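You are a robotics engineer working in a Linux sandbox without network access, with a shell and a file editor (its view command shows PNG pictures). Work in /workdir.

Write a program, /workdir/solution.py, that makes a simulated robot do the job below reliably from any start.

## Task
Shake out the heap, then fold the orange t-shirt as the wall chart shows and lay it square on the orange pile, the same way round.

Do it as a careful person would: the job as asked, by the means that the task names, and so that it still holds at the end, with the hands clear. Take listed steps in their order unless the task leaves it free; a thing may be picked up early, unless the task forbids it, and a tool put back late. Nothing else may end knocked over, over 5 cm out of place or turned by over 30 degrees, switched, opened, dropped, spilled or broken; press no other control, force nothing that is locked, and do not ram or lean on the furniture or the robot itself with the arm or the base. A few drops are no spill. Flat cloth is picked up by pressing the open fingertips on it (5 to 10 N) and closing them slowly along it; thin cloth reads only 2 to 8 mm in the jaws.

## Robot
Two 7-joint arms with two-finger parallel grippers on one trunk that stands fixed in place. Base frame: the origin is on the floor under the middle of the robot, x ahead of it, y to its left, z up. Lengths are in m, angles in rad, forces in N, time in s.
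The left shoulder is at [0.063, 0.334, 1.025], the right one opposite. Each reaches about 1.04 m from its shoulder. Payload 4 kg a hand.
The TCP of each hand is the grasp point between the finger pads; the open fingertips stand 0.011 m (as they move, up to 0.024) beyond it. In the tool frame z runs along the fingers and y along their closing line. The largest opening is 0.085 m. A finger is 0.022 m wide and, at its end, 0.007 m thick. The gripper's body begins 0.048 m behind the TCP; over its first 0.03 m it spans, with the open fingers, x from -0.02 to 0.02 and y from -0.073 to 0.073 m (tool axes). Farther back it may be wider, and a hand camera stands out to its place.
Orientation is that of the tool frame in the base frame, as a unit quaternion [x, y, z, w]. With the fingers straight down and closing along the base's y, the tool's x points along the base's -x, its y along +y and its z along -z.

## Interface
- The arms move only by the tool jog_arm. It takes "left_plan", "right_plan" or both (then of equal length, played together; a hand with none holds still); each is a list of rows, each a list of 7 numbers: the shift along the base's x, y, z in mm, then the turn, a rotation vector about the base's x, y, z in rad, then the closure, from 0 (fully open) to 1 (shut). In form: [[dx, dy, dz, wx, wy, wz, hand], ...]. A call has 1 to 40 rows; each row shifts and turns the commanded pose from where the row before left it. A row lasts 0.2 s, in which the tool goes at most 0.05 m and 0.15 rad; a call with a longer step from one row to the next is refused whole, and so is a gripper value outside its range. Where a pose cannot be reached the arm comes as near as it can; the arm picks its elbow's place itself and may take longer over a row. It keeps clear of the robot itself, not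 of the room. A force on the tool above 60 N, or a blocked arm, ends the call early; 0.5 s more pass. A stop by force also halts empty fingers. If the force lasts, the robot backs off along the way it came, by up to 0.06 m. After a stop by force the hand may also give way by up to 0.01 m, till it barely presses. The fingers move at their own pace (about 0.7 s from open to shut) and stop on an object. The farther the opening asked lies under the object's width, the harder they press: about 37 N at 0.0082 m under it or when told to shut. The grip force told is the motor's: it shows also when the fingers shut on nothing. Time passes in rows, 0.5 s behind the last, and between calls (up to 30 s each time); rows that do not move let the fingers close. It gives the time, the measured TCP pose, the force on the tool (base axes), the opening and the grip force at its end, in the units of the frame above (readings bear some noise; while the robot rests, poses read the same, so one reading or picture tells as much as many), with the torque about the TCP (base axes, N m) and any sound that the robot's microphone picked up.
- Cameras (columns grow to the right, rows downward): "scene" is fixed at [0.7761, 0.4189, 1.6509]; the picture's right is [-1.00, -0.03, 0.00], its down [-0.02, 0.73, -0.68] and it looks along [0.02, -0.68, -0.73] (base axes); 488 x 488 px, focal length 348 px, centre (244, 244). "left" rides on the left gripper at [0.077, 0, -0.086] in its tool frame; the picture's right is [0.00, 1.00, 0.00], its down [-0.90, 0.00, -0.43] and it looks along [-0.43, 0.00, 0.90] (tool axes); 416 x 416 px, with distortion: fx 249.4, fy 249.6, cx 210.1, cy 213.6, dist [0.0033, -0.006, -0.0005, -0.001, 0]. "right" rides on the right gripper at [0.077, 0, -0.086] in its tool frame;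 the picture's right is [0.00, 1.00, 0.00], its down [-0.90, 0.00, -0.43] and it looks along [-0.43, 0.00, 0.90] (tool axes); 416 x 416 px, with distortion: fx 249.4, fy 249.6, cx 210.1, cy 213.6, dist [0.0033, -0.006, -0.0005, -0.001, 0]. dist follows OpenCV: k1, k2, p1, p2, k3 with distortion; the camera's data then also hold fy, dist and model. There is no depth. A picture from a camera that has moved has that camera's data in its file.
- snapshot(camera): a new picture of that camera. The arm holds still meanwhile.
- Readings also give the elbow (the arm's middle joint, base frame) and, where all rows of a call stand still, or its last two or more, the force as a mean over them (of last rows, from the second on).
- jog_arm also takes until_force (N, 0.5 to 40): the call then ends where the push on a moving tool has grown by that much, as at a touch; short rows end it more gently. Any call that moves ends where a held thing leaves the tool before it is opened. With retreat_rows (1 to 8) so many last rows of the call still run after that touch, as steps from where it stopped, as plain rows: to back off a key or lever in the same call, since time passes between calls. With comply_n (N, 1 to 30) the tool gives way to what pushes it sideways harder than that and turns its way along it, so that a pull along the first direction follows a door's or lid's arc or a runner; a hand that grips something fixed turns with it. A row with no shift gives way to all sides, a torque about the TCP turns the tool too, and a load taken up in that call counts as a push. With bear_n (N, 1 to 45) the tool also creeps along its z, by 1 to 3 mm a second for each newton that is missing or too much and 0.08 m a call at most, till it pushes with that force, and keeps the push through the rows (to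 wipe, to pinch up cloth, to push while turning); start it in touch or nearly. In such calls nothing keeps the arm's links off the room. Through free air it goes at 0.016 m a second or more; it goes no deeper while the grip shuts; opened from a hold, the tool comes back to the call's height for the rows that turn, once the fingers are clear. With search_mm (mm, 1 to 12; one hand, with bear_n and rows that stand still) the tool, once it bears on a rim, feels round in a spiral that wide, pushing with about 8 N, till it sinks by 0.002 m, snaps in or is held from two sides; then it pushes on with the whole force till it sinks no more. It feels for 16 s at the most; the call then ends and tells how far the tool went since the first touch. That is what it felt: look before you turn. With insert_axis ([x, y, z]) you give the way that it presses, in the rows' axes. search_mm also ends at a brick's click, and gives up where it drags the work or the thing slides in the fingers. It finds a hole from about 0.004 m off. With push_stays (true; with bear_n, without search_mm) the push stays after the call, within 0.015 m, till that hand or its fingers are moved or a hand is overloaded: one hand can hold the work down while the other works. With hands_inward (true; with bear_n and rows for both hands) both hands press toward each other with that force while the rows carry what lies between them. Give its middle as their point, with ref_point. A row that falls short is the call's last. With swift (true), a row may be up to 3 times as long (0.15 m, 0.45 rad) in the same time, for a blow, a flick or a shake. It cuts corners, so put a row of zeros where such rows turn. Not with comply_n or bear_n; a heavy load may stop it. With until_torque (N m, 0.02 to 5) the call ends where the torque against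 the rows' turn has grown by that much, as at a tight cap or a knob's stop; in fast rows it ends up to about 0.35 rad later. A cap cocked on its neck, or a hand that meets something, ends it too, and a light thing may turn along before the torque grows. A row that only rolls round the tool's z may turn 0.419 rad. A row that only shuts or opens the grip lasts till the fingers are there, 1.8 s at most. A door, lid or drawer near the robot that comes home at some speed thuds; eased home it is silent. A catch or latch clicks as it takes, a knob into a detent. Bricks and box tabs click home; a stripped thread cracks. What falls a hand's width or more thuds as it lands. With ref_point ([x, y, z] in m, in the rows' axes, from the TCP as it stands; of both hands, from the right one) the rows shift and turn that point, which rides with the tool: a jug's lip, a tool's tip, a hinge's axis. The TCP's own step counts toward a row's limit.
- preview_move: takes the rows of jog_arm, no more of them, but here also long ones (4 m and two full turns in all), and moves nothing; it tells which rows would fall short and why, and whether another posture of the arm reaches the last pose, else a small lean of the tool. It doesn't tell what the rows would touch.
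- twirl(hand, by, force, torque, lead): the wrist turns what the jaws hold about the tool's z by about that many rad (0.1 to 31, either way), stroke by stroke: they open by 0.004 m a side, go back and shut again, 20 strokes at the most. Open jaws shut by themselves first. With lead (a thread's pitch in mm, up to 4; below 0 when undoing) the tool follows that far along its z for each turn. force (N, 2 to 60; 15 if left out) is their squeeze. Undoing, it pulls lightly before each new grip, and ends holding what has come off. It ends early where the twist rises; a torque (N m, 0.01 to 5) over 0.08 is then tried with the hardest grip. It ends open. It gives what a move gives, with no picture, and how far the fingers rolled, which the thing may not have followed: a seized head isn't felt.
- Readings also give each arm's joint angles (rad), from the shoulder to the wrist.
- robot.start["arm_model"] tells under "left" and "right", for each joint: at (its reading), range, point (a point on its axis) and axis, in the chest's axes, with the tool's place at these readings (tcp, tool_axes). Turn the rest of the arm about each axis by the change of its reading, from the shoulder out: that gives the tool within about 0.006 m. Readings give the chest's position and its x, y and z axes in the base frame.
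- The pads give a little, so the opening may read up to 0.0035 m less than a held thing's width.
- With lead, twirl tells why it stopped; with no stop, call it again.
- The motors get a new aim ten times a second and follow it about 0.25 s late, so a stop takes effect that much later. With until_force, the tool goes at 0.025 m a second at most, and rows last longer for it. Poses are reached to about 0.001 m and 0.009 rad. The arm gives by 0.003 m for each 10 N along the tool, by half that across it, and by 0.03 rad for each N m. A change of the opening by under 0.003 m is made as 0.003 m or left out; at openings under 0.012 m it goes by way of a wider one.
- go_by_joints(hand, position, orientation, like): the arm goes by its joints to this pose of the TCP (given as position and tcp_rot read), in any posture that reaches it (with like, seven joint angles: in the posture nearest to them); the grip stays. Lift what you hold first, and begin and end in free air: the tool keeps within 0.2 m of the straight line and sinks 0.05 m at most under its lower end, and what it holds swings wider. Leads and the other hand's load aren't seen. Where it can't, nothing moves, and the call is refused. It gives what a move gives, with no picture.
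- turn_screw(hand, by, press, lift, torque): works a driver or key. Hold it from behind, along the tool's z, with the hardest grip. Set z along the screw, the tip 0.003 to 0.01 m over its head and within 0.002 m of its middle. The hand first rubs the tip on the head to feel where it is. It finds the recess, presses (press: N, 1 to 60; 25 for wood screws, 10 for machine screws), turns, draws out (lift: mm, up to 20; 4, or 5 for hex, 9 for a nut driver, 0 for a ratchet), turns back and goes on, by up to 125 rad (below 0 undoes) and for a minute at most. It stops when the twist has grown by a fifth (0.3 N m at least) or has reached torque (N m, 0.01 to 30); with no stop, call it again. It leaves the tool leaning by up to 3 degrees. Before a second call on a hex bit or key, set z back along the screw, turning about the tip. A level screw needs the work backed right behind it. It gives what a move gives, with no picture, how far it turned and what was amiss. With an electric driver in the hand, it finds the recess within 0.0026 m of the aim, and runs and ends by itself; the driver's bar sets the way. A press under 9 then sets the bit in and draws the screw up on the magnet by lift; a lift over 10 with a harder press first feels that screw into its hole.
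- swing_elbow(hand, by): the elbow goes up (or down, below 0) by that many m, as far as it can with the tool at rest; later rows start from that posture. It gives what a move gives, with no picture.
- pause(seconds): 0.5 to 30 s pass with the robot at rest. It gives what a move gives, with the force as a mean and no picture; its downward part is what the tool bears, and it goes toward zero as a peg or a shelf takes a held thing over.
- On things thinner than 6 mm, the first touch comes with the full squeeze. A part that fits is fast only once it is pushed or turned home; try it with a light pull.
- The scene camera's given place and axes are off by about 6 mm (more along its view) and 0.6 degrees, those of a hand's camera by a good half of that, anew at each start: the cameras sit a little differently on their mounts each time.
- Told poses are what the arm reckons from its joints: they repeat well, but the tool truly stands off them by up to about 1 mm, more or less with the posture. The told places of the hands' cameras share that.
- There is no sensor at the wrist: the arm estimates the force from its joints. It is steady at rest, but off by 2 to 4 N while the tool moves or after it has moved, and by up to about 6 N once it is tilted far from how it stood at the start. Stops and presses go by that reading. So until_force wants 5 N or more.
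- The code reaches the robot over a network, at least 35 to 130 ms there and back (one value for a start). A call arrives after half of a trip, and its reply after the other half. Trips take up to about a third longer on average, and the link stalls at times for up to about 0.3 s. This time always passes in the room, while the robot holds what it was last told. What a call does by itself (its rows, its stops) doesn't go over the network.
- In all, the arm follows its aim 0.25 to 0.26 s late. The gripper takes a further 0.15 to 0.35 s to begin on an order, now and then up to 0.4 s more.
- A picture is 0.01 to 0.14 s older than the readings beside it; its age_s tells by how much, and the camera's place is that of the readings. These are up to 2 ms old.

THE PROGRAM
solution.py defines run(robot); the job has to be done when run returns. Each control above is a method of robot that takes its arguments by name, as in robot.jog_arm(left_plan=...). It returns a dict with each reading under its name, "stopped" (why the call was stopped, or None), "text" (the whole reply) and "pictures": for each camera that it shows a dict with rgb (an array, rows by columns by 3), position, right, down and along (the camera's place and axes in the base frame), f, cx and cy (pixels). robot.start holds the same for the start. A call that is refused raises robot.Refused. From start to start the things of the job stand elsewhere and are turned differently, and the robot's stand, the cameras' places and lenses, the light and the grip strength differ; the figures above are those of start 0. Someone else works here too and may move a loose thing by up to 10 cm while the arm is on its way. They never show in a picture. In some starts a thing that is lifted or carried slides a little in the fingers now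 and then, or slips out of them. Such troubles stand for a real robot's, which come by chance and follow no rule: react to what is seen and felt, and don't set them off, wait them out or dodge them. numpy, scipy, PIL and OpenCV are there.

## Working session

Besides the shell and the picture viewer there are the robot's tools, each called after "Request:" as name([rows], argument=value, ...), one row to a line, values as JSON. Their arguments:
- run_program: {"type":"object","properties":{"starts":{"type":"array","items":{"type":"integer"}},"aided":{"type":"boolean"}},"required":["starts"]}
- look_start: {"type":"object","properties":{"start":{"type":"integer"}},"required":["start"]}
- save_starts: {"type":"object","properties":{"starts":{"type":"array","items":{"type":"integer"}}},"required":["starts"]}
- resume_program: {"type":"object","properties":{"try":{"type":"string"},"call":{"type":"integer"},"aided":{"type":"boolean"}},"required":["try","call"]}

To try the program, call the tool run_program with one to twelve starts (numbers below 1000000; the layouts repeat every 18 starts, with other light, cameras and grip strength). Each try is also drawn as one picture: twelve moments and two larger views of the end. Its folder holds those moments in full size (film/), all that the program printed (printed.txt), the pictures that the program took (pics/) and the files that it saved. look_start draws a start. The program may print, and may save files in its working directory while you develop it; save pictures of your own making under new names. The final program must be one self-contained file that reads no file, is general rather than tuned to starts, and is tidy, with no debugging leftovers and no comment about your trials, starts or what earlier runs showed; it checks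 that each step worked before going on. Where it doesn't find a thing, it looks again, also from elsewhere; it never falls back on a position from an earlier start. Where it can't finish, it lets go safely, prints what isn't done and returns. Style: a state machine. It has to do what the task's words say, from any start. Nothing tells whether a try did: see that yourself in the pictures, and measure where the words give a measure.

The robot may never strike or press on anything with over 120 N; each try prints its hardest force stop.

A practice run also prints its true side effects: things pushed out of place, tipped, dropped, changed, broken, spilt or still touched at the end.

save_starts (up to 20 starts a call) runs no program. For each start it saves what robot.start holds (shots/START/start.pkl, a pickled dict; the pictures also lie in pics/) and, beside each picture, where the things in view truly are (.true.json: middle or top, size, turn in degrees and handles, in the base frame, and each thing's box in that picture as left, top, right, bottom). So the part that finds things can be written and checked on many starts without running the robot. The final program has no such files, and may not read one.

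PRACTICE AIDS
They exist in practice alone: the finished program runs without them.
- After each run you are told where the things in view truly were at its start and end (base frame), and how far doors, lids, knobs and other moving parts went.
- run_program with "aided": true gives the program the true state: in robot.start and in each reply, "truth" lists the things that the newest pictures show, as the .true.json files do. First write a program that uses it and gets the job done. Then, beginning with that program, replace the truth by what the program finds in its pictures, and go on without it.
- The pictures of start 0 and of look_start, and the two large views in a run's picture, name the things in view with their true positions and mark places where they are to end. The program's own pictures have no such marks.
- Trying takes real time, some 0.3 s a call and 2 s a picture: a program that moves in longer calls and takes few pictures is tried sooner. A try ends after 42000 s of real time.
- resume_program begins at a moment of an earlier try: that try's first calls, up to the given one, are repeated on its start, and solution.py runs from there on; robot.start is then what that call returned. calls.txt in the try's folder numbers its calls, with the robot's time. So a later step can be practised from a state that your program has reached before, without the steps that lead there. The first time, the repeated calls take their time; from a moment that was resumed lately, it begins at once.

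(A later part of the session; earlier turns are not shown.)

View /workdir/m.png

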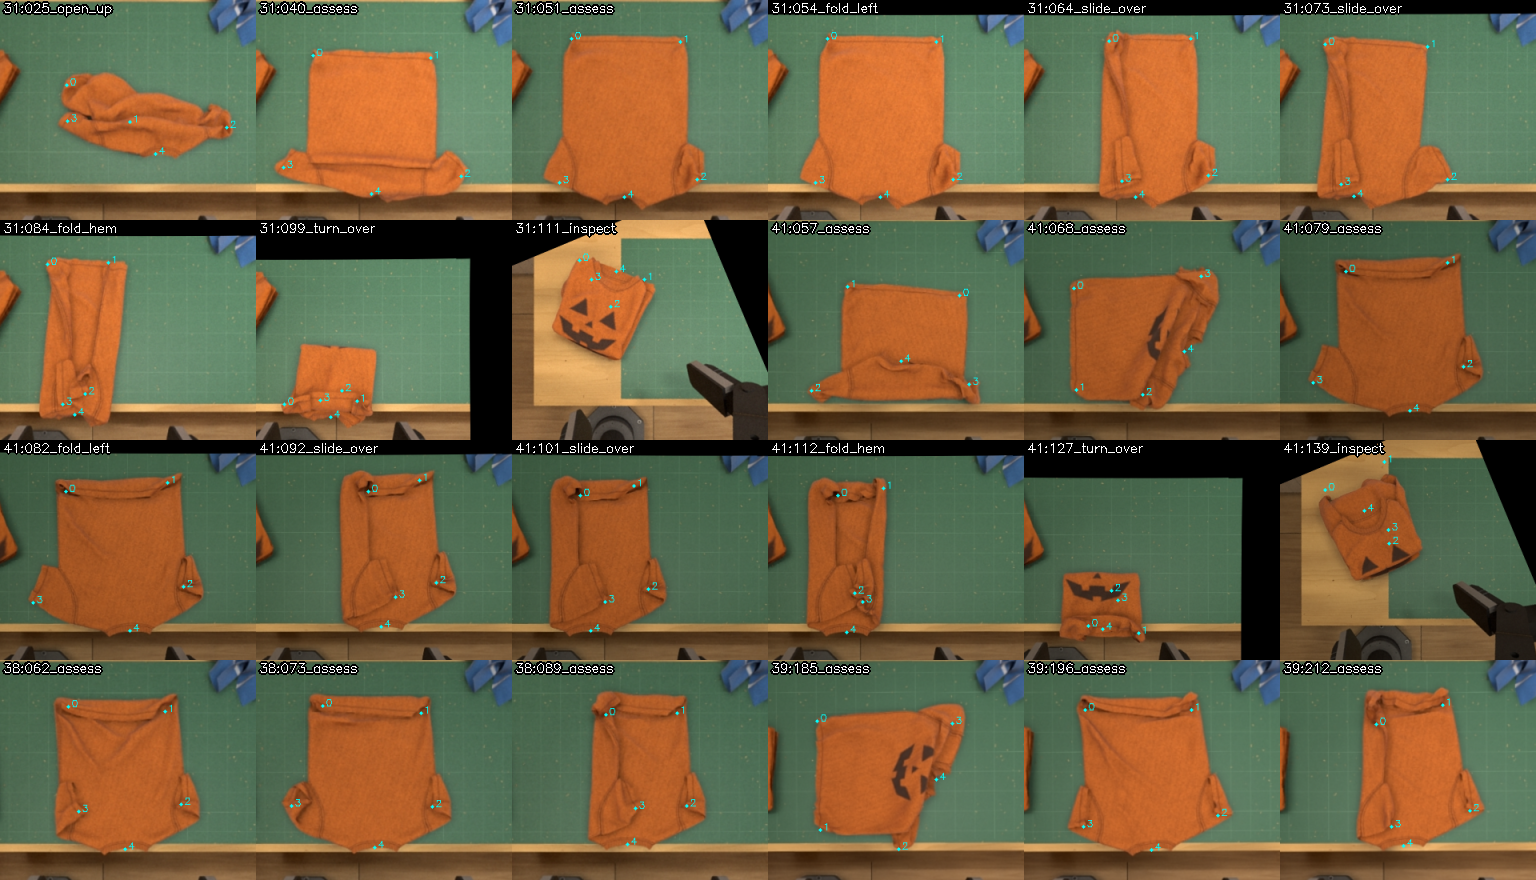

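```bash
cd /workdir && wc -l src/*.py dev/debug.py && cat src/a_geometry.py && cat build.sh
```

```text
  142 src/a_geometry.py
  209 src/b_vision.py
  159 src/c_arms.py
  366 src/d_job.py
  103 dev/debug.py
  979 total
"""Shakes out the orange t-shirt, folds it as the wall chart shows and lays it on the orange pile.

The chart: spread it face down, sides and sleeves in, hem up to the collar, turn it over onto the pile.
Lengths are in m and angles in rad, in the robot's base frame.
"""
import itertools

import cv2
import numpy as np
from scipy.optimize import least_squares
from scipy.spatial.transform import Rotation as Rot

HANDS = ("left", "right")
SIDE = {"left": 1, "right": -1}

# The workplace.
TABLE = 0.74
TABLE_EDGE = 0.39
PILE_TOP = 0.782
SPREAD_AT = np.array([0.782, -0.388])       # the middle of the hem of a shirt spread out for folding

# The shirt, flat and folded.
HEM_WIDTH, SHIRT_LENGTH = 0.305, 0.44
SLEEVE_DEPTH = 0.315                        # from the hem to where a sleeve is taken
FOLDED_WIDTH, FOLDED_LENGTH = 0.184, 0.225

# The robot.
SHOULDER = {hand: np.array([0.063, 0.334 * SIDE[hand], 1.025]) for hand in HANDS}
UPPER_ARM, FOREARM, WRIST = 0.4208, 0.3143, 0.3095
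FULL_OPENING = 0.0852
CAMERA_ON_HAND, CAMERA_TILT = np.array([0.077, 0, -0.086]), 0.445
FINGERS_DOWN = Rot.from_rotvec([np.pi, 0, 0])


# ---------------------------------------------------------------- geometry

def unit(vector):
    return np.asarray(vector, float) / (np.linalg.norm(vector) + 1e-12)


def heading(angle):
    return np.array([np.cos(angle), np.sin(angle)])


def angle_of(vector):
    return float(np.arctan2(vector[1], vector[0]))


def wrap(angle):
    return (angle + np.pi) % (2 * np.pi) - np.pi


def distance(a, b):
    return float(np.linalg.norm(np.asarray(a) - b))


def radial(hand, point):
    """The heading from a hand's shoulder to a point."""
    return angle_of(np.asarray(point)[:2] - SHOULDER[hand][:2])


class Frame:
    """The middle of one end of a garment. Depth runs from there into the garment, against `ahead`."""

    def __init__(self, origin, angle):
        self.origin, self.angle = np.asarray(origin, float), float(wrap(angle))
        self.ahead, self.left = heading(angle), heading(angle + np.pi / 2)

    def at(self, depth, across=0.0):
        return self.origin - self.ahead * depth + self.left * across

    def local(self, points):
        return (self.origin - points) @ self.ahead, (points - self.origin) @ self.left


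class Pose:
    """A hand's pose. The camera side faces `azimuth`; pitch leans the fingers that way, roll to the left of it."""

    def __init__(self, values):
        self.values = np.array(values, float)
        self.position = self.values[:3]
        self.azimuth, self.roll, self.pitch, self.opening = self.values[3:]
        self.rotation = Rot.from_euler("ZXY", [self.azimuth, self.roll, -self.pitch]) * FINGERS_DOWN
        self.fingers = self.rotation.apply([0, 0, 1])

    @classmethod
    def measured(cls, position, quaternion, near_azimuth, opening):
        azimuth, roll, pitch = (Rot.from_quat(quaternion) * FINGERS_DOWN.inv()).as_euler("ZXY")
        return cls([*position, near_azimuth + wrap(azimuth - near_azimuth), roll, -pitch, opening])

    @classmethod
    def reaching(cls, hand, tip, azimuth, roll=0.0, pitch=0.0, opening=0.0, toward=None):
        """Fingertips at `tip`, leaning as little further toward a heading (or outward) as the reach needs."""
        toward = (radial(hand, tip) if toward is None else toward) - azimuth
        for more in np.arange(0, 1.3, 0.02):
            pose = cls([*tip, azimuth, roll + more * np.sin(toward), pitch + more * np.cos(toward), opening])
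            pose = pose.shifted(-pose.fingers * tip_length(opening))
            if np.linalg.norm(pose.wrist(hand)) < 0.712:
                break
        return pose

    @classmethod
    def looking(cls, point, height, azimuth=0.0):
        """The hand's camera looks straight down, with the point in the part that the fingers leave clear."""
        pose = cls([*(point - heading(azimuth) * height / 3), TABLE + height, azimuth, 0, CAMERA_TILT, FULL_OPENING])
        return pose.shifted(-pose.rotation.apply(CAMERA_ON_HAND))

    def shifted(self, flat=(0, 0), up=0.0, opening=None):
        values = self.values.copy()
        values[:len(flat)] += flat
        values[2] += up
        values[6] = self.opening if opening is None else opening
        return Pose(values)

    def tip(self):
        return self.position + self.fingers * tip_length(self.opening)

    def wrist(self, hand):
        return self.position - WRIST * self.fingers - SHOULDER[hand]

    def posture(self, hand):
        """Joint angles, with the elbow straight up, that about reach this pose."""
        wrist = self.wrist(hand)
        span = np.clip(np.linalg.norm(wrist), 0.15, UPPER_ARM + FOREARM - 0.002)
        swing = angle_of(wrist)
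        lift = np.arctan2(np.hypot(wrist[0], wrist[1]), wrist[2])
        lift -= np.arccos((UPPER_ARM ** 2 + span ** 2 - FOREARM ** 2) / (2 * UPPER_ARM * span))
        bend = np.pi - np.arccos((UPPER_ARM ** 2 + FOREARM ** 2 - span ** 2) / (2 * UPPER_ARM * FOREARM))
        rest = Rot.from_euler("ZY", [swing, lift + bend]).inv() * self.rotation * Rot.from_rotvec([0, 0, np.pi])
        m = rest.as_matrix()
        twist, nod, spin = np.arctan2(m[1, 2], m[0, 2]), np.arccos(np.clip(m[2, 2], -1, 1)), np.arctan2(m[2, 1], -m[2, 0])
        if abs(twist) > 2.0:
            twist, nod, spin = wrap(twist + np.pi), -nod, wrap(spin + np.pi)
        side = SIDE[hand]
        return [float(v) for v in (-side * swing, lift, 0, bend, side * twist, nod, side * spin)]


def tip_length(opening):
    """How far the fingertips stand beyond the TCP; they swing forward as they shut."""
    sine = opening / 0.1146 - 0.087
    return 0.011 + 0.05715 * (np.sqrt(1 - sine ** 2) - 0.754)

#!/bin/bash
# build.sh [final | config-file]
cd /workdir
cat src/a_geometry.py src/b_vision.py src/c_arms.py src/d_job.py > solution.py
if [ "$1" != final ]; then cat dev/debug.py >> solution.py; [ -n "$1" ] && cat "$1" >> solution.py; fi
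python3 -c "import ast;ast.parse(open('solution.py').read())"
```

```bash
cd /workdir && cat src/b_vision.py
```

```text
# ---------------------------------------------------------------- seeing

CELL = 0.002
GRID = np.stack(np.meshgrid(1.0 - CELL * np.arange(350), 0.24 - CELL * np.arange(570), indexing="ij"), -1)


def cells_of(points):
    """Column and row in the map of the table."""
    return ((GRID[0, 0] - np.asarray(points)) / CELL)[..., ::-1]


def points_of(cells):
    return GRID[0, 0] - CELL * np.asarray(cells, float)[..., ::-1]


def morph(mask, operation, size):
    return cv2.morphologyEx(mask.astype(np.uint8), operation, np.ones((size, size), np.uint8)) > 0


class Camera:
    """A picture with its camera's place, put right by the error of the mount (shift and turn, camera axes)."""

    def __init__(self, picture, error=np.zeros(6)):
        self.picture = picture
        axes = np.array([picture["right"], picture["down"], picture["along"]], float).T
        self.position = picture["position"] + axes @ error[:3]
        self.axes = axes @ Rot.from_rotvec(error[3:]).as_matrix()

    def rays(self, points, height):
        return (np.concatenate([points, np.full(points.shape[:-1] + (1,), height)], -1) - self.position) @ self.axes

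    def points(self, rays, height):
        rays = rays @ self.axes.T
        return self.position[:2] + rays[:, :2] * (height - self.position[2]) / rays[:, 2:]

    def top_view(self, height):
        """The picture as a map of the level plane at this height."""
        picture, rays = self.picture, self.rays(GRID, height)
        x, y = (np.clip(rays[..., k] / np.maximum(rays[..., 2], 1e-3), -1.5, 1.5) for k in (0, 1))
        k1, k2, p1, p2, k3 = picture.get("dist", np.zeros(5))
        r2 = x * x + y * y
        scale = 1 + r2 * (k1 + r2 * (k2 + r2 * k3))
        column = picture["f"] * (x * scale + 2 * p1 * x * y + p2 * (r2 + 2 * x * x)) + picture["cx"]
        row = picture.get("fy", picture["f"]) * (y * scale + p1 * (r2 + 2 * y * y) + 2 * p2 * x * y) + picture["cy"]
        return cv2.remap(np.asarray(picture["rgb"]), np.float32(column - 0.5), np.float32(row - 0.5), cv2.INTER_LINEAR)


def colours(image):
    """The smoothed map, its redness measured from the green mat, and where the mat shows."""
    smooth = cv2.GaussianBlur(image.astype(np.float32), (0, 0), 0.8) + 1
    redness = np.log(smooth[..., 0] / smooth[..., 1])
    green = (redness < -0.1) & (smooth[..., 1] > 0.85 * smooth[..., 2]) & (smooth[..., 1] > 30)
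    redness -= np.median(redness[green]) if green.sum() > 200 else -0.4
    return smooth, redness, green & (abs(redness) < 0.2)


def mat_pattern(camera):
    """The fine pattern on the mat, blank wherever something else shows."""
    smooth, _, mat = colours(camera.top_view(TABLE))
    grey = np.log(smooth.sum(-1))
    mat = morph(morph(mat, cv2.MORPH_CLOSE, 7), cv2.MORPH_ERODE, 15)
    return np.float32(np.clip(grey - cv2.GaussianBlur(grey, (0, 0), 3), -0.1, 0.1) * mat), mat


def matching_cells(first, second, half=20, search=10):
    """Pairs of cells at which two maps show the same patch of the mat."""
    (pattern, mat), (other, other_mat) = first, second
    pairs, margin = [], half + search
    for row, column in itertools.product(*(range(margin, size - margin, half) for size in mat.shape)):
        patch = np.s_[row - half:row + half + 1, column - half:column + half + 1]
        if (mat[patch] & other_mat[patch]).mean() < 0.85:
            continue
        around = other[row - margin:row + margin + 1, column - margin:column + margin + 1]
        score = cv2.matchTemplate(around, pattern[patch], cv2.TM_CCOEFF_NORMED)
        score = cv2.resize(score, None, fx=5, fy=5, interpolation=cv2.INTER_CUBIC)
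        _, best, _, place = cv2.minMaxLoc(score)
        if best > 0.4:
            pairs.append([(column, row), np.add((column, row), (np.array(place) - 2) / 5 - search)])
    return np.array(pairs)


def mount_error(pictures):
    """The error of a hand camera's mount, from how the mat's pattern shifts between its views."""
    views, matches = [(Camera(picture), mat_pattern(Camera(picture))) for picture in pictures], []
    for (first, pattern), (second, other) in itertools.combinations(views, 2):
        cells = matching_cells(pattern, other)
        if len(cells) >= 8:
            matches.append([(camera.picture, camera.rays(points_of(cells[:, k]), TABLE))
                            for k, camera in enumerate((first, second))])
    likely = np.array([0.003] * 3 + [0.005] * 3)

    def misfit(error):
        seen = [[Camera(picture, error * likely).points(rays, TABLE) for picture, rays in match] for match in matches]
        return np.concatenate([error] + [(a - b).ravel() / 0.002 for a, b in seen])

    return least_squares(misfit, np.zeros(6), loss="soft_l1").x * likely


class Cloth:
    """The orange cloth that a camera sees: the patch with most of its area in the wanted part of the table."""

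    def __init__(self, camera, height, wanted, pile=None):
        self.image = camera.top_view(height)
        smooth, redness, _ = colours(self.image)
        orange = (redness > 0.8) & (smooth[..., 0] > 45) & (GRID[..., 0] > TABLE_EDGE + 0.012) & (GRID[..., 1] > -0.82)
        if pile is not None:
            orange &= ~shadow_of(pile, camera, height)
        orange = morph(morph(orange, cv2.MORPH_OPEN, 3), cv2.MORPH_CLOSE, 7)
        count, labels = cv2.connectedComponents(np.uint8(orange))
        votes = np.bincount(labels[orange], np.where(wanted, 1.0, 0.01)[orange], count)
        outlines, _ = cv2.findContours(np.uint8(orange & (labels == votes.argmax())), cv2.RETR_EXTERNAL, cv2.CHAIN_APPROX_NONE)
        self.mask = cv2.drawContours(np.zeros(orange.shape, np.uint8), outlines, -1, 1, cv2.FILLED) > 0
        self.points = GRID[self.mask]
        self.area = len(self.points) * CELL ** 2
        bright = np.percentile(smooth[..., 0][self.mask], 75) if self.area else 0
        dark = self.mask & (smooth[..., 0] < 0.55 * bright) & (redness > 0.3) & (redness < 0.95)
        self.print = GRID[morph(dark & morph(self.mask, cv2.MORPH_ERODE, 7), cv2.MORPH_OPEN, 3)]
        self.print_area = len(self.print) * CELL ** 2

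    def sides(self, frame, depth, band=0.008):
        """How far the cloth reaches to the left and to the right at this depth."""
        depths, across = frame.local(self.points)
        across = across[abs(depths - depth) < band]
        return np.array([across.max(), across.min()]) if len(across) else np.zeros(2)

    def ends(self, frame, across, band=0.008):
        """The depths at which the cloth begins and ends on this line."""
        depths, offsets = frame.local(self.points)
        depths = depths[abs(offsets - across) < band]
        return np.array([depths.min(), depths.max()]) if len(depths) else np.zeros(2)

    def inside(self, point, inset):
        """A place this far within the cloth from its edge nearest to the point."""
        edge = self.points[np.argmin(np.linalg.norm(self.points - point, axis=1))]
        near = self.points[np.linalg.norm(self.points - edge, axis=1) < 0.05]
        return edge + unit(near.mean(0) - edge) * inset

    def tip(self, direction, inset=0.016):
        return self.inside(self.points[np.argmax(self.points @ direction)], inset)

    def square_end(self, width, angles, depth=0.11):
        """The best straight end of about this width between two square corners: its frame, width and quality."""
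        small = cv2.resize(np.float32(self.mask), None, fx=0.5, fy=0.5, interpolation=cv2.INTER_AREA)
        steps = 2 * CELL * np.arange(-35, 36)
        places = 2 * CELL * np.arange(-110, 111)
        best = (-np.inf, None)
        for angle in angles:
            frame = Frame(self.points.mean(0), angle)
            cells = np.float32(cells_of(frame.at(places[:, None, None], places[None, :, None])) / 2 - 0.25)
            turned = cv2.remap(small, cells[..., 0], cells[..., 1], cv2.INTER_LINEAR)
            down, across = steps[:, None], abs(2 * CELL * np.arange(-50, 51))[None, :] - width / 2
            body = (down > 0.004) & (down < depth) & (across < -0.01)
            beyond = (down < -0.004) & (down > -0.03) & (across < 0.03)
            beside = (down > 0) & (down < depth) & (across > 0.012) & (across < 0.035)
            rim = body & ((down < 0.03) | (across > -0.035))
            kernel = body / body.sum() / 2 + rim / rim.sum() / 2 - beyond / beyond.sum() - beside / beside.sum()
            score = cv2.filter2D(turned, -1, np.float32(kernel), borderType=cv2.BORDER_CONSTANT)
            row, column = np.unravel_index(score.argmax(), score.shape)
            if score.max() > best[0]:
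                best = (float(score.max()), Frame(frame.at(places[row], places[column]), angle))
        quality, frame = best
        offsets = np.linspace(-0.36, 0.36, 9) * width
        slope, start = np.polyfit(offsets, [self.ends(frame, a, 0.004)[0] for a in offsets], 1)
        if abs(slope) < 0.2 and abs(start) < 0.03:
            frame = Frame(frame.at(start), frame.angle + np.arctan(slope))
        left, right = np.median([self.sides(frame, d, 0.004) for d in np.linspace(0.03, depth, 7)], 0)
        return Frame(frame.at(0, (left + right) / 2), frame.angle), left - right, quality


def shadow_of(pile, camera, height):
    """The part of a map at this height that the pile hides."""
    corners = np.array([pile.at(depth, across) for depth in (-0.02, FOLDED_LENGTH + 0.012) for across in (-0.107, 0.107)])
    seen = np.vstack([camera.points(camera.rays(corners, z), height) for z in (TABLE, PILE_TOP)])
    hull = cv2.convexHull(np.int32(np.round(cells_of(seen))))
    return cv2.fillConvexPoly(np.zeros(GRID.shape[:2], np.uint8), hull, 1) > 0


def sleeve_edge(shirt, hem, hand):
    """Where a spread shirt's sleeve reaches furthest out on this side: the depth, and the reach from the middle."""
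    depths = SLEEVE_DEPTH + np.array([0, -0.01, 0.01, -0.02, 0.02])
    reaches = np.array([min(abs(shirt.sides(hem, depth + d, 0.003)[HANDS.index(hand)]) for d in (-0.005, 0.005)) for depth in depths])
    best = np.argmax(reaches - 0.4 * abs(depths - SLEEVE_DEPTH))
    return depths[best], reaches[best]


def frame_from_left_edge(shirt):
    """The hem's frame from the fold along a shirt's left side, and how far that fold strays from a straight line."""
    if shirt.area < 0.03:
        return Frame(SPREAD_AT, 0), np.inf
    square = Frame((shirt.points[:, 0].max(), shirt.points[:, 1].mean()), 0)
    depths = np.linspace(0.04, square.origin[0] - TABLE_EDGE - 0.03, 12)
    edge = np.array([shirt.sides(square, depth, 0.004)[0] for depth in depths])
    line = np.polyfit(depths, edge, 1)
    frame = Frame(square.at(0, line[1] - FOLDED_WIDTH / 2), -np.arctan(line[0]))
    hem_depth = np.median([shirt.ends(frame, across)[0] for across in (-0.06, -0.03, 0, 0.03, 0.06)])
    return Frame(frame.at(hem_depth), frame.angle), abs(edge - np.polyval(line, depths)).max()


def folded_outline(cloth):
    """A folded shirt seen from above: the frame of its collar end, its length and its width; None if it is no such thing."""
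    if not 0.03 < cloth.area < 0.06 or cloth.print_area < 0.001:
        return None
    middle, size, degrees = cv2.minAreaRect(np.float32(cloth.points))
    to_collar = middle - cloth.print.mean(0)
    angle = max(np.radians(degrees + 90 * np.arange(4)), key=lambda a: heading(a) @ to_collar)
    depths, across = Frame(middle, angle).local(cloth.points)
    return Frame(middle + heading(angle) * FOLDED_LENGTH / 2, angle), np.ptp(depths), np.ptp(across)
```

```bash
cd /workdir && cat src/c_arms.py
```

```text
# ---------------------------------------------------------------- moving

class Upset(Exception):
    """A move did not go as planned: the cloth was missed or lost, or a hand met something."""


class Grip:
    """Where and how the jaws pinch up cloth.

    With `outward`, one finger stays on `place` while the other sweeps the cloth's edge in from that side.
    """

    def __init__(self, place, azimuth, pitch=0.0, opening=0.047, outward=(0, 0), tilt=0.08):
        self.place, self.azimuth, self.pitch, self.opening = np.asarray(place), azimuth, pitch, opening
        self.outward = np.asarray(outward, float)
        self.roll = -tilt * self.outward @ heading(azimuth + np.pi / 2)

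    def pose(self, hand, height):
        """The open fingertips just over the cloth, level across the jaws however far the hand has to lean."""
        toward = self.azimuth + (np.pi if np.cos(radial(hand, self.place) - self.azimuth) < 0 else 0)
        tip = [*(self.place + self.outward * self.opening / 2), height]
        pose = Pose.reaching(hand, tip, self.azimuth, self.roll, self.pitch, self.opening, toward)
        forward = 0.0055 * np.cos(pose.pitch) * np.clip(pose.pitch / 0.3, -1, 1)
        return pose.shifted(heading(self.azimuth) * forward, 0.011 * np.sin(abs(pose.pitch)))


class Arms:
    """Both arms, with the poses they were last told."""

    def __init__(self, robot):
        self.robot, self.reading, self.pose = robot, robot.start, {}
        for hand in HANDS:
            position = self.reading[hand + "_position"]
            azimuth = radial(hand, position) - SIDE[hand] * self.reading[hand + "_joint angles"][6]
            self.pose[hand] = Pose.measured(position, self.reading[hand + "_tcp_rot"], azimuth, self.width(hand))

    def width(self, hand):
        return self.reading[hand + "_grip_width"]

    def holds(self, hand):
        return self.pose[hand].opening == 0 and self.width(hand) > 0.0008

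    def check_hold(self, hands):
        for hand in hands:
            if not self.holds(hand):
                raise Upset(f"the {hand} hand does not hold the shirt")

    def take_measured(self, hands):
        for hand in hands:
            told = self.pose[hand]
            self.pose[hand] = Pose.measured(self.reading[hand + "_position"], self.reading[hand + "_tcp_rot"],
                                            told.azimuth, told.opening)

    def play(self, paths, **options):
        """Sends each hand through its poses, one a row."""
        for first in range(0, max(map(len, paths.values())), 40):
            plans = {}
            for hand, path in paths.items():
                rows = plans[hand + "_plan"] = []
                for pose in path[first:first + 40]:
                    shift = 1000 * (pose.position - self.pose[hand].position)
                    turn = (pose.rotation * self.pose[hand].rotation.inv()).as_rotvec()
                    rows.append([float(v) for v in (*shift, *turn, np.clip(1 - pose.opening / FULL_OPENING, 0, 1))])
                    self.pose[hand] = pose
            try:
                self.reading = self.robot.jog_arm(**plans, **options)
            except self.robot.Refused as refusal:
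                self.take_measured(paths)
                raise Upset(str(refusal))
            stopped = self.reading["stopped"]
            if stopped or "bear_n" in options or "out of reach" in self.reading["text"]:
                self.take_measured(paths)
            if stopped and "until_force" in options:
                return
            if stopped:
                raise Upset(str(stopped))

    def move(self, ways, step=0.048, **options):
        """Takes the hands through their waypoints, reaching each together."""
        paths = {hand: [self.pose[hand]] for hand in ways}
        for goals in zip(*ways.values()):
            legs = {hand: (paths[hand][-1].values, goal.values - paths[hand][-1].values) for hand, goal in zip(ways, goals)}
            rows = max(int(np.ceil(max(np.linalg.norm(change[:3]) / step, abs(change[3:6]).sum() / 0.145, 1)))
                       for _, change in legs.values())
            for hand, (start, change) in legs.items():
                paths[hand] += [Pose(start + change * row / rows) for row in range(1, rows + 1)]
        self.play({hand: path[1:] for hand, path in paths.items()}, **options)

    def travel(self, hand, pose):
        """Takes an empty hand through free air, into a posture that leaves its joints room."""
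        if np.allclose(pose.values[:6], self.pose[hand].values[:6], atol=0.002):
            return
        try:
            self.reading = self.robot.go_by_joints(hand=hand, position=pose.position.tolist(),
                                                   orientation=pose.rotation.as_quat().tolist(), like=pose.posture(hand))
        except self.robot.Refused:
            return self.move({hand: [pose.shifted(opening=self.pose[hand].opening)]})
        self.pose[hand] = pose.shifted(opening=self.pose[hand].opening)
        if self.reading["stopped"]:
            self.take_measured([hand])
            raise Upset(str(self.reading["stopped"]))

    def come_down(self, poses):
        """Brings the hands from above to these poses."""
        for hand, pose in sorted(poses.items(), reverse=True):
            self.travel(hand, pose.shifted(up=0.11))
        self.move({hand: [pose.shifted(up=0.11)] * 2 + [pose.shifted(up=0.04), pose] for hand, pose in poses.items()})

    def pinch(self, grips, height=TABLE + 0.009):
        """Presses the open fingertips on the cloth and shuts them slowly along it."""
        self.come_down({hand: grip.pose(hand, height) for hand, grip in grips.items()})
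        shares = [0, 0, 0, 0, 0.2, 0.4, 0.6, 0.8, 1]
        self.play({hand: [self.pose[hand].shifted(-grip.outward * grip.opening / 2 * s, opening=grip.opening * (1 - s))
                          for s in shares] for hand, grip in grips.items()}, bear_n=7, insert_axis=[0, 0, -1])
        self.check_hold(grips)

    def carry(self, ways, step=0.048, **options):
        self.move(ways, step, **options)
        self.check_hold(ways)

    def shake(self, hands, strokes):
        self.play({hand: [self.pose[hand].shifted(stroke) for stroke in strokes] for hand in hands}, swift=True)
        self.check_hold(hands)

    def let_go(self, hands, away=(0, 0), opening=0.018):
        """Opens the jaws a little and rises clear of the cloth without dragging it."""
        ways = {}
        for hand in hands:
            pose = self.pose[hand].shifted(opening=opening)
            rise = abs(pose.rotation.apply([0, 1, 0])[2]) * opening / 2
            ways[hand] = [pose, pose.shifted(up=rise / 2), pose.shifted(up=rise), pose.shifted(up=rise),
                          pose.shifted(away, rise + 0.015), pose.shifted(away).shifted(-0.04 * pose.fingers, 0.08)]
        self.move(ways)

    def slide(self, starts, goals):
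        """Presses on the cloth at two places and slides it along the mat as a whole."""
        poses = {}
        for hand, start in starts.items():
            azimuth = radial(hand, start) if hand == "left" else 0.0
            pitch = Grip(goals[hand], azimuth).pose(hand, TABLE).pitch
            poses[hand] = Grip(start, azimuth, pitch, 0.03).pose(hand, TABLE + 0.012)
        self.come_down(poses)
        rows = int(np.ceil(max(distance(starts[hand], goals[hand]) for hand in starts) / 0.012))
        shares = [0] * 7 + list(np.linspace(0, 1, rows + 1)[1:])
        self.play({hand: [self.pose[hand].shifted((goals[hand] - start) * s) for s in shares] for hand, start in starts.items()},
                  bear_n=8, insert_axis=[0, 0, -1])
        self.move({hand: [self.pose[hand].shifted(up=0.02), self.pose[hand].shifted(-0.04 * self.pose[hand].fingers, 0.08)]
                   for hand in starts})

    def arc(self, hand, start, travel, rise, end_height, end_roll=0.0, pitches=(0.0, 0.0), points=8):
        """Waypoints that carry a pinched edge from `start` over a fold line and down again."""
        way = []
        for s in np.linspace(0, 1, points + 1)[1:]:
            height = TABLE + 0.008 + (end_height - 0.008) * s + rise * np.sin(np.pi * s)
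            tip = [*(start + travel * (1 - np.cos(np.pi * s)) / 2), height]
            way.append(Pose.reaching(hand, tip, self.pose[hand].azimuth, end_roll * s, np.interp(s, (0, 1), pitches)))
        return way
```

```bash
cd /workdir && cat src/d_job.py
```

```text
# ---------------------------------------------------------------- the job

MAT_VIEW = Pose.looking(np.array([0.61, -0.40]), 0.55)
FOLD_VIEW = Pose.looking(np.array([0.60, -0.35]), 0.48)
PACKAGE_VIEW = Pose.looking(np.array([0.58, -0.30]), 0.42)
PILE_VIEW = Pose.looking(np.array([0.66, -0.02]), 0.45, 0.4)
SIDE_VIEW = Pose.looking(np.array([0.66, -0.45]), 0.50, -0.7)
LEFT_AT_REST = Pose([0.45, 0.30, 1.0, 0, 0, 0.3, FULL_OPENING])
ON_MAT, BESIDE_MAT = GRID[..., 1] < -0.18, GRID[..., 1] > -0.15
MOST_STATES = 70


class HeldPair:
    """Two hands that carry an edge of the shirt between them and turn with it."""

    def __init__(self, arms):
        left, right = (arms.pose[hand].tip()[:2] for hand in HANDS)
        self.middle, self.span = (left + right) / 2, distance(left, right)
        self.angle = wrap(angle_of(left - right) - np.pi / 2)
        self.azimuth = {hand: arms.pose[hand].azimuth - self.angle for hand in HANDS}

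    def ways(self, *stops):
        """Waypoints from stops: the edge's middle and height, its turn from square to the robot, the hands' least lean."""
        ways = {hand: [] for hand in HANDS}
        for (middle, height, angle, lean), hand in itertools.product(stops, HANDS):
            tip = Frame(middle, angle).at(0, SIDE[hand] * self.span / 2)
            azimuth = self.azimuth[hand] + angle
            outward = radial(hand, tip) - azimuth
            ways[hand].append(Pose.reaching(hand, [*tip, height], azimuth, lean * np.sin(outward), lean * np.cos(outward)))
        return ways


class Job:
    """The state machine. Each state checks by eye what it starts from, acts, and returns the next state."""

    def __init__(self, robot):
        self.robot, self.arms = robot, Arms(robot)
        self.mount = np.zeros(6)
        self.pile = None
        self.shirt = None
        self.hem = None
        self.face_up = False
        self.shakes = 0
        self.openings = 0
        self.spreads = 0
        self.not_done = "the shirt is not folded and on the pile"

    def run(self):
        state = self.survey
        for _ in range(MOST_STATES):
            try:
                state = state()
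            except Upset as upset:
                print(f"{state.__name__}: {upset}")
                state = self.recover(state)
            if state is None:
                break
        self.clear_hands()
        print(f"Not done: {self.not_done}." if self.not_done else "The shirt lies folded on the pile.")

    # Looking.

    def picture(self, view):
        self.arms.travel("left", LEFT_AT_REST)
        self.arms.travel("right", view)
        self.arms.move({"right": [view] * 2})
        return self.robot.snapshot(camera="right")["pictures"]["right"]

    def see_shirt(self, view=MAT_VIEW, height=TABLE + 0.004):
        self.shirt = Cloth(Camera(self.picture(view), self.mount), height, ON_MAT, self.pile)
        return self.shirt

    def see_pile(self):
        for view in (PILE_VIEW, Pose.looking(np.array([0.68, 0.0]), 0.55, 0.7)):
            pile = folded_outline(Cloth(Camera(self.picture(view), self.mount), PILE_TOP - 0.008, BESIDE_MAT))
            if pile is not None:
                self.pile = pile[0]
                return True
        return False

    # Getting the shirt flat.

    def survey(self):
        pictures = [self.robot.start["pictures"]["right"]] + [self.picture(view) for view in (SIDE_VIEW, MAT_VIEW, PILE_VIEW)]
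        self.mount = mount_error(pictures)
        if not self.see_pile():
            self.not_done = "the pile is not in sight, so the shirt is left as it was"
            return None
        return self.shake_out

    def shake_out(self):
        """Lifts the shirt by one tip, shakes it and draws it out along the mat."""
        for view in (MAT_VIEW, SIDE_VIEW, PILE_VIEW):
            shirt = self.see_shirt(view)
            if shirt.area > 0.006:
                break
        else:
            self.not_done = "the shirt is not in sight"
            return None
        middle = shirt.points.mean(0)
        offsets = shirt.points - middle
        merit = np.linalg.norm(offsets, axis=1) - (shirt.points[:, 0] < 0.45) - (shirt.points[:, 1] > -0.2)
        if self.shakes:
            merit += 0.5 * offsets @ heading(2.4 * self.shakes)
        self.shakes += 1
        self.openings, self.face_up = 0, False
        place = shirt.inside(shirt.points[merit.argmax()], 0.016)
        self.arms.pinch({"right": Grip(place, radial("right", place))})
        self.arms.carry({"right": [self.arms.pose["right"].shifted(up=0.1), Pose.reaching("right", [0.62, -0.25, 1.26], 0, 0, 0.6)]})
        self.arms.shake(["right"], [(0, 0, 0.1), (0, 0, -0.04)] * 3 + [(0, 0, 0)])
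        self.arms.carry({"right": [Pose.reaching("right", [0.56, -0.66, TABLE + 0.012], 0)]})
        self.arms.let_go(["right"], opening=0.04)
        return self.open_up

    def assess(self):
        """Picks the next step from how the shirt lies."""
        shirt = self.see_shirt()
        if shirt.area < 0.055:
            return self.shake_out
        self.hem, width, quality = shirt.square_end(HEM_WIDTH, np.arange(-1.0, 2.4, 0.087))
        if quality < 0.965 or abs(width - HEM_WIDTH) > 0.03 or shirt.area < 0.07 or self.spreads >= 5:
            self.spreads = 0
            return self.open_up if self.openings < 4 else self.shake_out
        self.face_up |= shirt.print_area > 0.0004
        if self.hem.angle > 1.1:
            return self.spread
        if self.face_up or shirt.area < 0.115:
            return self.lay_sideways
        slack = abs(self.hem.origin - SPREAD_AT).max() < 0.02 and abs(self.hem.angle) < 0.1
        sleeves = min(sleeve_edge(shirt, self.hem, hand)[1] for hand in HANDS) > 0.18
        if slack and quality > 0.985 and (sleeves and width > HEM_WIDTH - 0.012 or self.spreads >= 3):
            return self.fold_left
        return self.spread

    def open_up(self):
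        """Takes two far-apart tips, pulls them taut, shakes the shirt out between them and lays it toward the robot."""
        shirt = self.see_shirt()
        if shirt.area < 0.03:
            return self.shake_out
        if self.openings == 0:
            places = [shirt.tip([0, 1]), shirt.tip([0, -1])]
        else:
            apex = shirt.tip([1, 0])
            places = [apex, max(shirt.tip([-0.5, 1]), shirt.tip([-0.5, -1]), key=lambda end: distance(end, apex))]
        places.sort(key=lambda place: distance(place, SHOULDER["left"][:2]))
        if distance(*places) < 0.2 or distance(places[0], SHOULDER["left"][:2]) > 0.97:
            return self.shake_out
        self.arms.pinch({hand: Grip(place, radial(hand, place), opening=0.05) for hand, place in zip(HANDS, places)})
        self.openings += 1
        self.face_up = False
        pair = HeldPair(self.arms)
        pair.span -= 0.01

        def at(x):
            return x, min(-0.39, -0.18 - pair.span / 2)

        self.arms.carry(pair.ways((pair.middle, 0.93, pair.angle, 0), (at(0.65), 1.16, 0, 0.9)))
        more = (min(0.56, pair.span + 0.2) - pair.span) / 2 + 0.01
        self.arms.carry({hand: [self.arms.pose[hand].shifted((0, SIDE[hand] * more))] for hand in HANDS}, until_force=6)
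        pair.span = HeldPair(self.arms).span - 0.015
        self.arms.carry(pair.ways((at(0.65), 1.16, 0, 0.9)))
        self.arms.shake(HANDS, [(-0.14, 0), (-0.14, 0), (0, 0), (0, 0), (-0.14, 0), (-0.14, 0), (0, 0)])
        self.arms.carry(pair.ways((at(0.78), 1.085, 0, 0.9)))
        self.arms.carry(pair.ways((at(0.46), TABLE + 0.012, 0, 0)))
        self.arms.let_go(HANDS, opening=0.04)
        return self.assess

    def take_hem(self, crossed=False):
        """Pinches both corners of the hem; crossed, each hand takes the other's corner."""
        grips = {}
        for hand in HANDS:
            place = self.shirt.inside(self.hem.at(-0.01, SIDE[hand] * (-1 if crossed else 1) * (HEM_WIDTH / 2 + 0.01)), 0.022)
            grips[hand] = Grip(place, radial(hand, place) + (0.3 if hand == "right" else 0))
        self.spreads += 1
        self.arms.pinch(grips)
        pair = HeldPair(self.arms)
        pair.span -= 0.008
        return pair

    def lay_sideways(self):
        """Lays the hem along the mat's left end, from where a quarter turn either way puts either face down."""
        pair = self.take_hem()
        self.arms.carry(pair.ways((pair.middle - 0.03 * self.hem.ahead, 0.87, pair.angle, 0),
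                                  ((0.58, -0.42), 1.21, 0.5, 0.6), ((0.59, -0.50), 1.20, 1.0, 0.6)))
        self.arms.carry(pair.ways(((0.59, -0.48), 1.0, 1.25, 0.3), ((0.59, -0.28), 0.79, np.pi / 2, 0),
                                  ((0.59, -0.24), TABLE + 0.006, np.pi / 2, 0)))
        self.arms.let_go(HANDS, opening=0.04)
        return self.assess

    def spread(self):
        """Hangs the shirt by its hem before the table and draws it out over the edge, face down."""
        pair = self.take_hem(crossed=self.face_up)
        self.face_up = False
        y = SPREAD_AT[1]
        self.arms.carry(pair.ways((pair.middle - 0.03 * self.hem.ahead, 0.87, pair.angle, 0),
                                  ((0.53, y + 0.03), 1.22, 0.3 * pair.angle, 0.6), ((0.355, y), 1.21, 0, 0.6)))
        self.arms.carry(pair.ways(((0.355, y), 0.965, 0, 0.4), ((0.585, y), 0.78, 0, 0.2),
                                  ((SPREAD_AT[0] - 0.012, y), TABLE + 0.014, 0, 0)))
        self.arms.let_go(HANDS, opening=0.04)
        return self.assess

    # Folding.

    def fold_left(self):
        """Folds the side and sleeve nearer to the pile in."""
        shirt, hem = self.see_shirt(FOLD_VIEW), self.hem
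        self.hem, _, quality = shirt.square_end(HEM_WIDTH, hem.angle + np.array([-0.05, 0, 0.05]))
        if quality < 0.98 or distance(hem.origin, self.hem.origin) > 0.015:
            return self.assess
        hem = self.hem
        corner = shirt.inside(hem.at(-0.01, HEM_WIDTH / 2 + 0.01), 0.0225)
        depth, reach = sleeve_edge(shirt, hem, "left")
        sleeve = hem.at(depth, reach - 0.022)
        self.arms.pinch({"left": Grip(corner, radial("left", corner)),
                         "right": Grip(sleeve, hem.angle, opening=0.038, outward=hem.left)})
        ways = {}
        for hand, place, more, roll in (("left", corner, 0.012, 0), ("right", sleeve, 0.004, 0.7)):
            radius = hem.local(place)[1] - FOLDED_WIDTH / 2
            ways[hand] = self.arms.arc(hand, place, -hem.left * (2 * radius + more), 0.85 * radius, 0.016, roll)
        self.arms.carry(ways, 0.03)
        self.arms.let_go(HANDS, -0.012 * hem.left)
        return self.slide_over

    def see_left_fold(self):
        """The frame of a shirt whose left side is folded in as it should be, or None."""
        shirt = self.see_shirt(FOLD_VIEW)
        hem, crookedness = frame_from_left_edge(shirt)
        widths = np.array([np.ptp(shirt.sides(hem, depth)) for depth in (0.04, 0.12, 0.2)])
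        good = crookedness < 0.01 and abs(widths - (HEM_WIDTH + FOLDED_WIDTH) / 2).max() < 0.02
        return hem if good else None

    def slide_over(self):
        """Slides the shirt toward the pile, so that the left hand reaches its other sleeve."""
        hem = self.see_left_fold()
        if hem is None:
            return self.assess
        corners = [self.pile.at(depth, across) for depth in (0, FOLDED_LENGTH) for across in (-0.095, 0.095)]
        clear = min([-0.198] + [y - 0.065 for x, y in corners if x > 0.66])
        goal = Frame((SPREAD_AT[0], clear - FOLDED_WIDTH / 2), angle_of((0.35, clear + 0.198)))
        spots = {"left": (0.06, FOLDED_WIDTH / 2 - 0.028), "right": (0.35, FOLDED_WIDTH / 2 - 0.028)}
        if max(distance(hem.at(*spot), goal.at(*spot)) for spot in spots.values()) < 0.018:
            self.hem = hem
            return self.fold_right
        self.arms.slide({hand: hem.at(*spot) for hand, spot in spots.items()}, {hand: goal.at(*spot) for hand, spot in spots.items()})
        return self.slide_over

    def fold_right(self):
        """Folds the other side and sleeve in, with the arms crossed."""
        shirt, hem = self.shirt, self.hem
        corner = hem.at(0.022, shirt.sides(hem, 0.022)[1] + 0.022)
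        depth, reach = sleeve_edge(shirt, hem, "right")
        sleeve = hem.at(depth, 0.010 - reach)
        self.arms.pinch({"left": Grip(sleeve, radial("left", sleeve), 0.7, 0.036),
                         "right": Grip(corner, hem.angle, opening=0.038, outward=-hem.left)})
        ways = {}
        for hand, place, more, height, roll, pitches in (("left", sleeve, -0.052, 0.03, 0, (0.7, 1.05)),
                                                         ("right", corner, -0.008, 0.016, -0.7, (0, 0))):
            travel = 2 * (-FOLDED_WIDTH / 2 - hem.local(place)[1]) + more
            ways[hand] = self.arms.arc(hand, place, hem.left * travel, 0.425 * travel, height, roll, pitches)
        self.arms.carry(ways, 0.03)
        self.arms.let_go(HANDS, 0.012 * hem.left)
        return self.fold_hem

    def fold_hem(self):
        """Carries the hem over to the collar."""
        shirt = self.see_shirt(FOLD_VIEW, TABLE + 0.008)
        hem, crookedness = frame_from_left_edge(shirt)
        sides = np.array([shirt.sides(hem, depth) for depth in np.linspace(0.03, hem.origin[0] - TABLE_EDGE - 0.03, 8)])
        widths = sides[:, 0] - sides[:, 1]
        if crookedness > 0.01 or abs(widths - FOLDED_WIDTH).max() > 0.022:
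            return self.assess
        self.hem = hem
        corners = {"left": hem.at(0.016, sides[0, 0] - 0.018), "right": hem.at(0.016, sides[0, 1] + 0.018)}
        self.arms.pinch({hand: Grip(corners[hand], hem.angle - 0.66 * SIDE[hand], 0.3) for hand in HANDS})
        self.arms.carry({hand: self.arms.arc(hand, corners[hand], -0.333 * hem.ahead, 0.153, 0.04, -0.1 * SIDE[hand], (0.3, 0.7), 12)
                         for hand in HANDS}, 0.04)
        self.arms.let_go(HANDS, -0.02 * hem.ahead, 0.026)
        return self.turn_over

    # Onto the pile.

    def turn_over(self):
        """Lifts the folded shirt by its fold, hangs it behind the pile and lays it back onto it, collar up."""
        if not self.see_pile():
            self.not_done = "the pile is not in sight, so the folded shirt is left on the mat"
            return None
        shirt = self.see_shirt(PACKAGE_VIEW, TABLE + 0.015)
        if shirt.area < 0.02:
            return self.assess
        fold, width, quality = shirt.square_end(FOLDED_WIDTH, self.hem.angle + np.arange(-0.3, 0.31, 0.05), 0.09)
        turned_up = self.hem.local(fold.origin)[0]
        if quality < 0.95 or abs(width - FOLDED_WIDTH) > 0.02 or abs(turned_up - 0.218) > 0.03:
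            return self.assess
        self.arms.pinch({hand: Grip(fold.at(0.040, 0.052 * SIDE[hand]), fold.angle + SIDE[hand] * np.pi / 2, -0.2, 0.056, fold.ahead, 0.2)
                         for hand in HANDS}, TABLE + 0.014)
        self.arms.carry(self.package_ways(fold, (0.06, 0.85, 0), (0.09, 0.97, 0), (0.04, 1.05, 0)))
        pile = self.pile
        self.arms.carry(self.package_ways(pile, (0.11, 1.05, 0.4), (-0.035, 1.04, 0.8), (-0.035, PILE_TOP + 0.175, 0.8)))
        self.arms.carry(self.package_ways(pile, (0.04, PILE_TOP + 0.155, 0.8), (0.145, PILE_TOP + 0.06, 0.8),
                                          (0.178, PILE_TOP + 0.024, 0.8)), 0.03)
        self.arms.let_go(HANDS, -0.02 * pile.ahead, 0.03)
        return self.inspect

    @staticmethod
    def package_ways(frame, *stops):
        """Waypoints for both hands on the fold, from stops: depth in the frame, height and forward lean."""
        return {hand: [Pose.reaching(hand, [*frame.at(depth, 0.052 * side), height], frame.angle + side * np.pi / 2,
                                     -side * lean, -0.2, toward=frame.angle - side * np.pi / 2)
                       for depth, height, lean in stops] for hand, side in SIDE.items()}

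    def inspect(self):
        """Checks that the shirt lies square on the pile, the same way round."""
        top = Cloth(Camera(self.picture(PILE_VIEW), self.mount), PILE_TOP + 0.015, BESIDE_MAT)
        outline = folded_outline(top)
        self.not_done = "the shirt does not lie square on the pile"
        if outline is not None:
            frame, length, width = outline
            corners = np.array([frame.at(FOLDED_LENGTH / 2 + a * length / 2, b * width / 2) - self.pile.at((1 + a) * FOLDED_LENGTH / 2, b * FOLDED_WIDTH / 2)
                                for a in (-1, 1) for b in (-1, 1)])
            if abs(corners @ np.array([self.pile.ahead, self.pile.left]).T).max() < 0.017:
                self.not_done = None
        return None

    # When something has gone wrong.

    def recover(self, state):
        """Puts down whatever the hands hold and picks the state to go on from."""
        lifted = any(self.arms.pose[hand].tip()[2] > TABLE + 0.06 for hand in HANDS if self.arms.pose[hand].opening == 0)
        self.put_down(lifted)
        if state == self.survey or state == self.inspect:
            return state
        if lifted:
            return self.shake_out
        again = {self.fold_right: self.slide_over, self.spread: self.assess, self.lay_sideways: self.assess}
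        return again.get(state, state)

    def put_down(self, lifted):
        arms = self.arms
        holding = [hand for hand in HANDS if arms.holds(hand)]
        for attempt in range(3):
            try:
                if lifted and holding and attempt == 0:
                    for hand in set(HANDS) - set(holding):
                        arms.move({hand: [arms.pose[hand].shifted((0, 0.05 * SIDE[hand]), 0.05, 0.04)]})
                        arms.travel(hand, LEFT_AT_REST if hand == "left" else Pose([0.4, -0.7, 1.1, -0.7, 0, 0.3, 0]))
                    tips = {hand: arms.pose[hand].tip() for hand in holding}
                    shift = np.array([0.6, -0.36]) - np.mean(list(tips.values()), 0)[:2]
                    arms.move({hand: [Pose.reaching(hand, [*place, height], arms.pose[hand].azimuth, toward=None)
                                      for place, height in ((tip[:2], max(tip[2], 1.1)), (tip[:2] + shift, 1.2), (tip[:2] + shift, 0.8))]
                               for hand, tip in tips.items()})
                arms.let_go([hand for hand in HANDS if arms.pose[hand].tip()[2] < 0.85 or arms.pose[hand].opening == 0] or ["right"], opening=0.04)
                return
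            except Upset as upset:
                print(f"putting the shirt down: {upset}")

    def clear_hands(self):
        try:
            self.arms.travel("left", LEFT_AT_REST)
            self.arms.travel("right", MAT_VIEW)
        except Upset as upset:
            print(f"clearing the hands: {upset}")


def run(robot):
    Job(robot).run()
```

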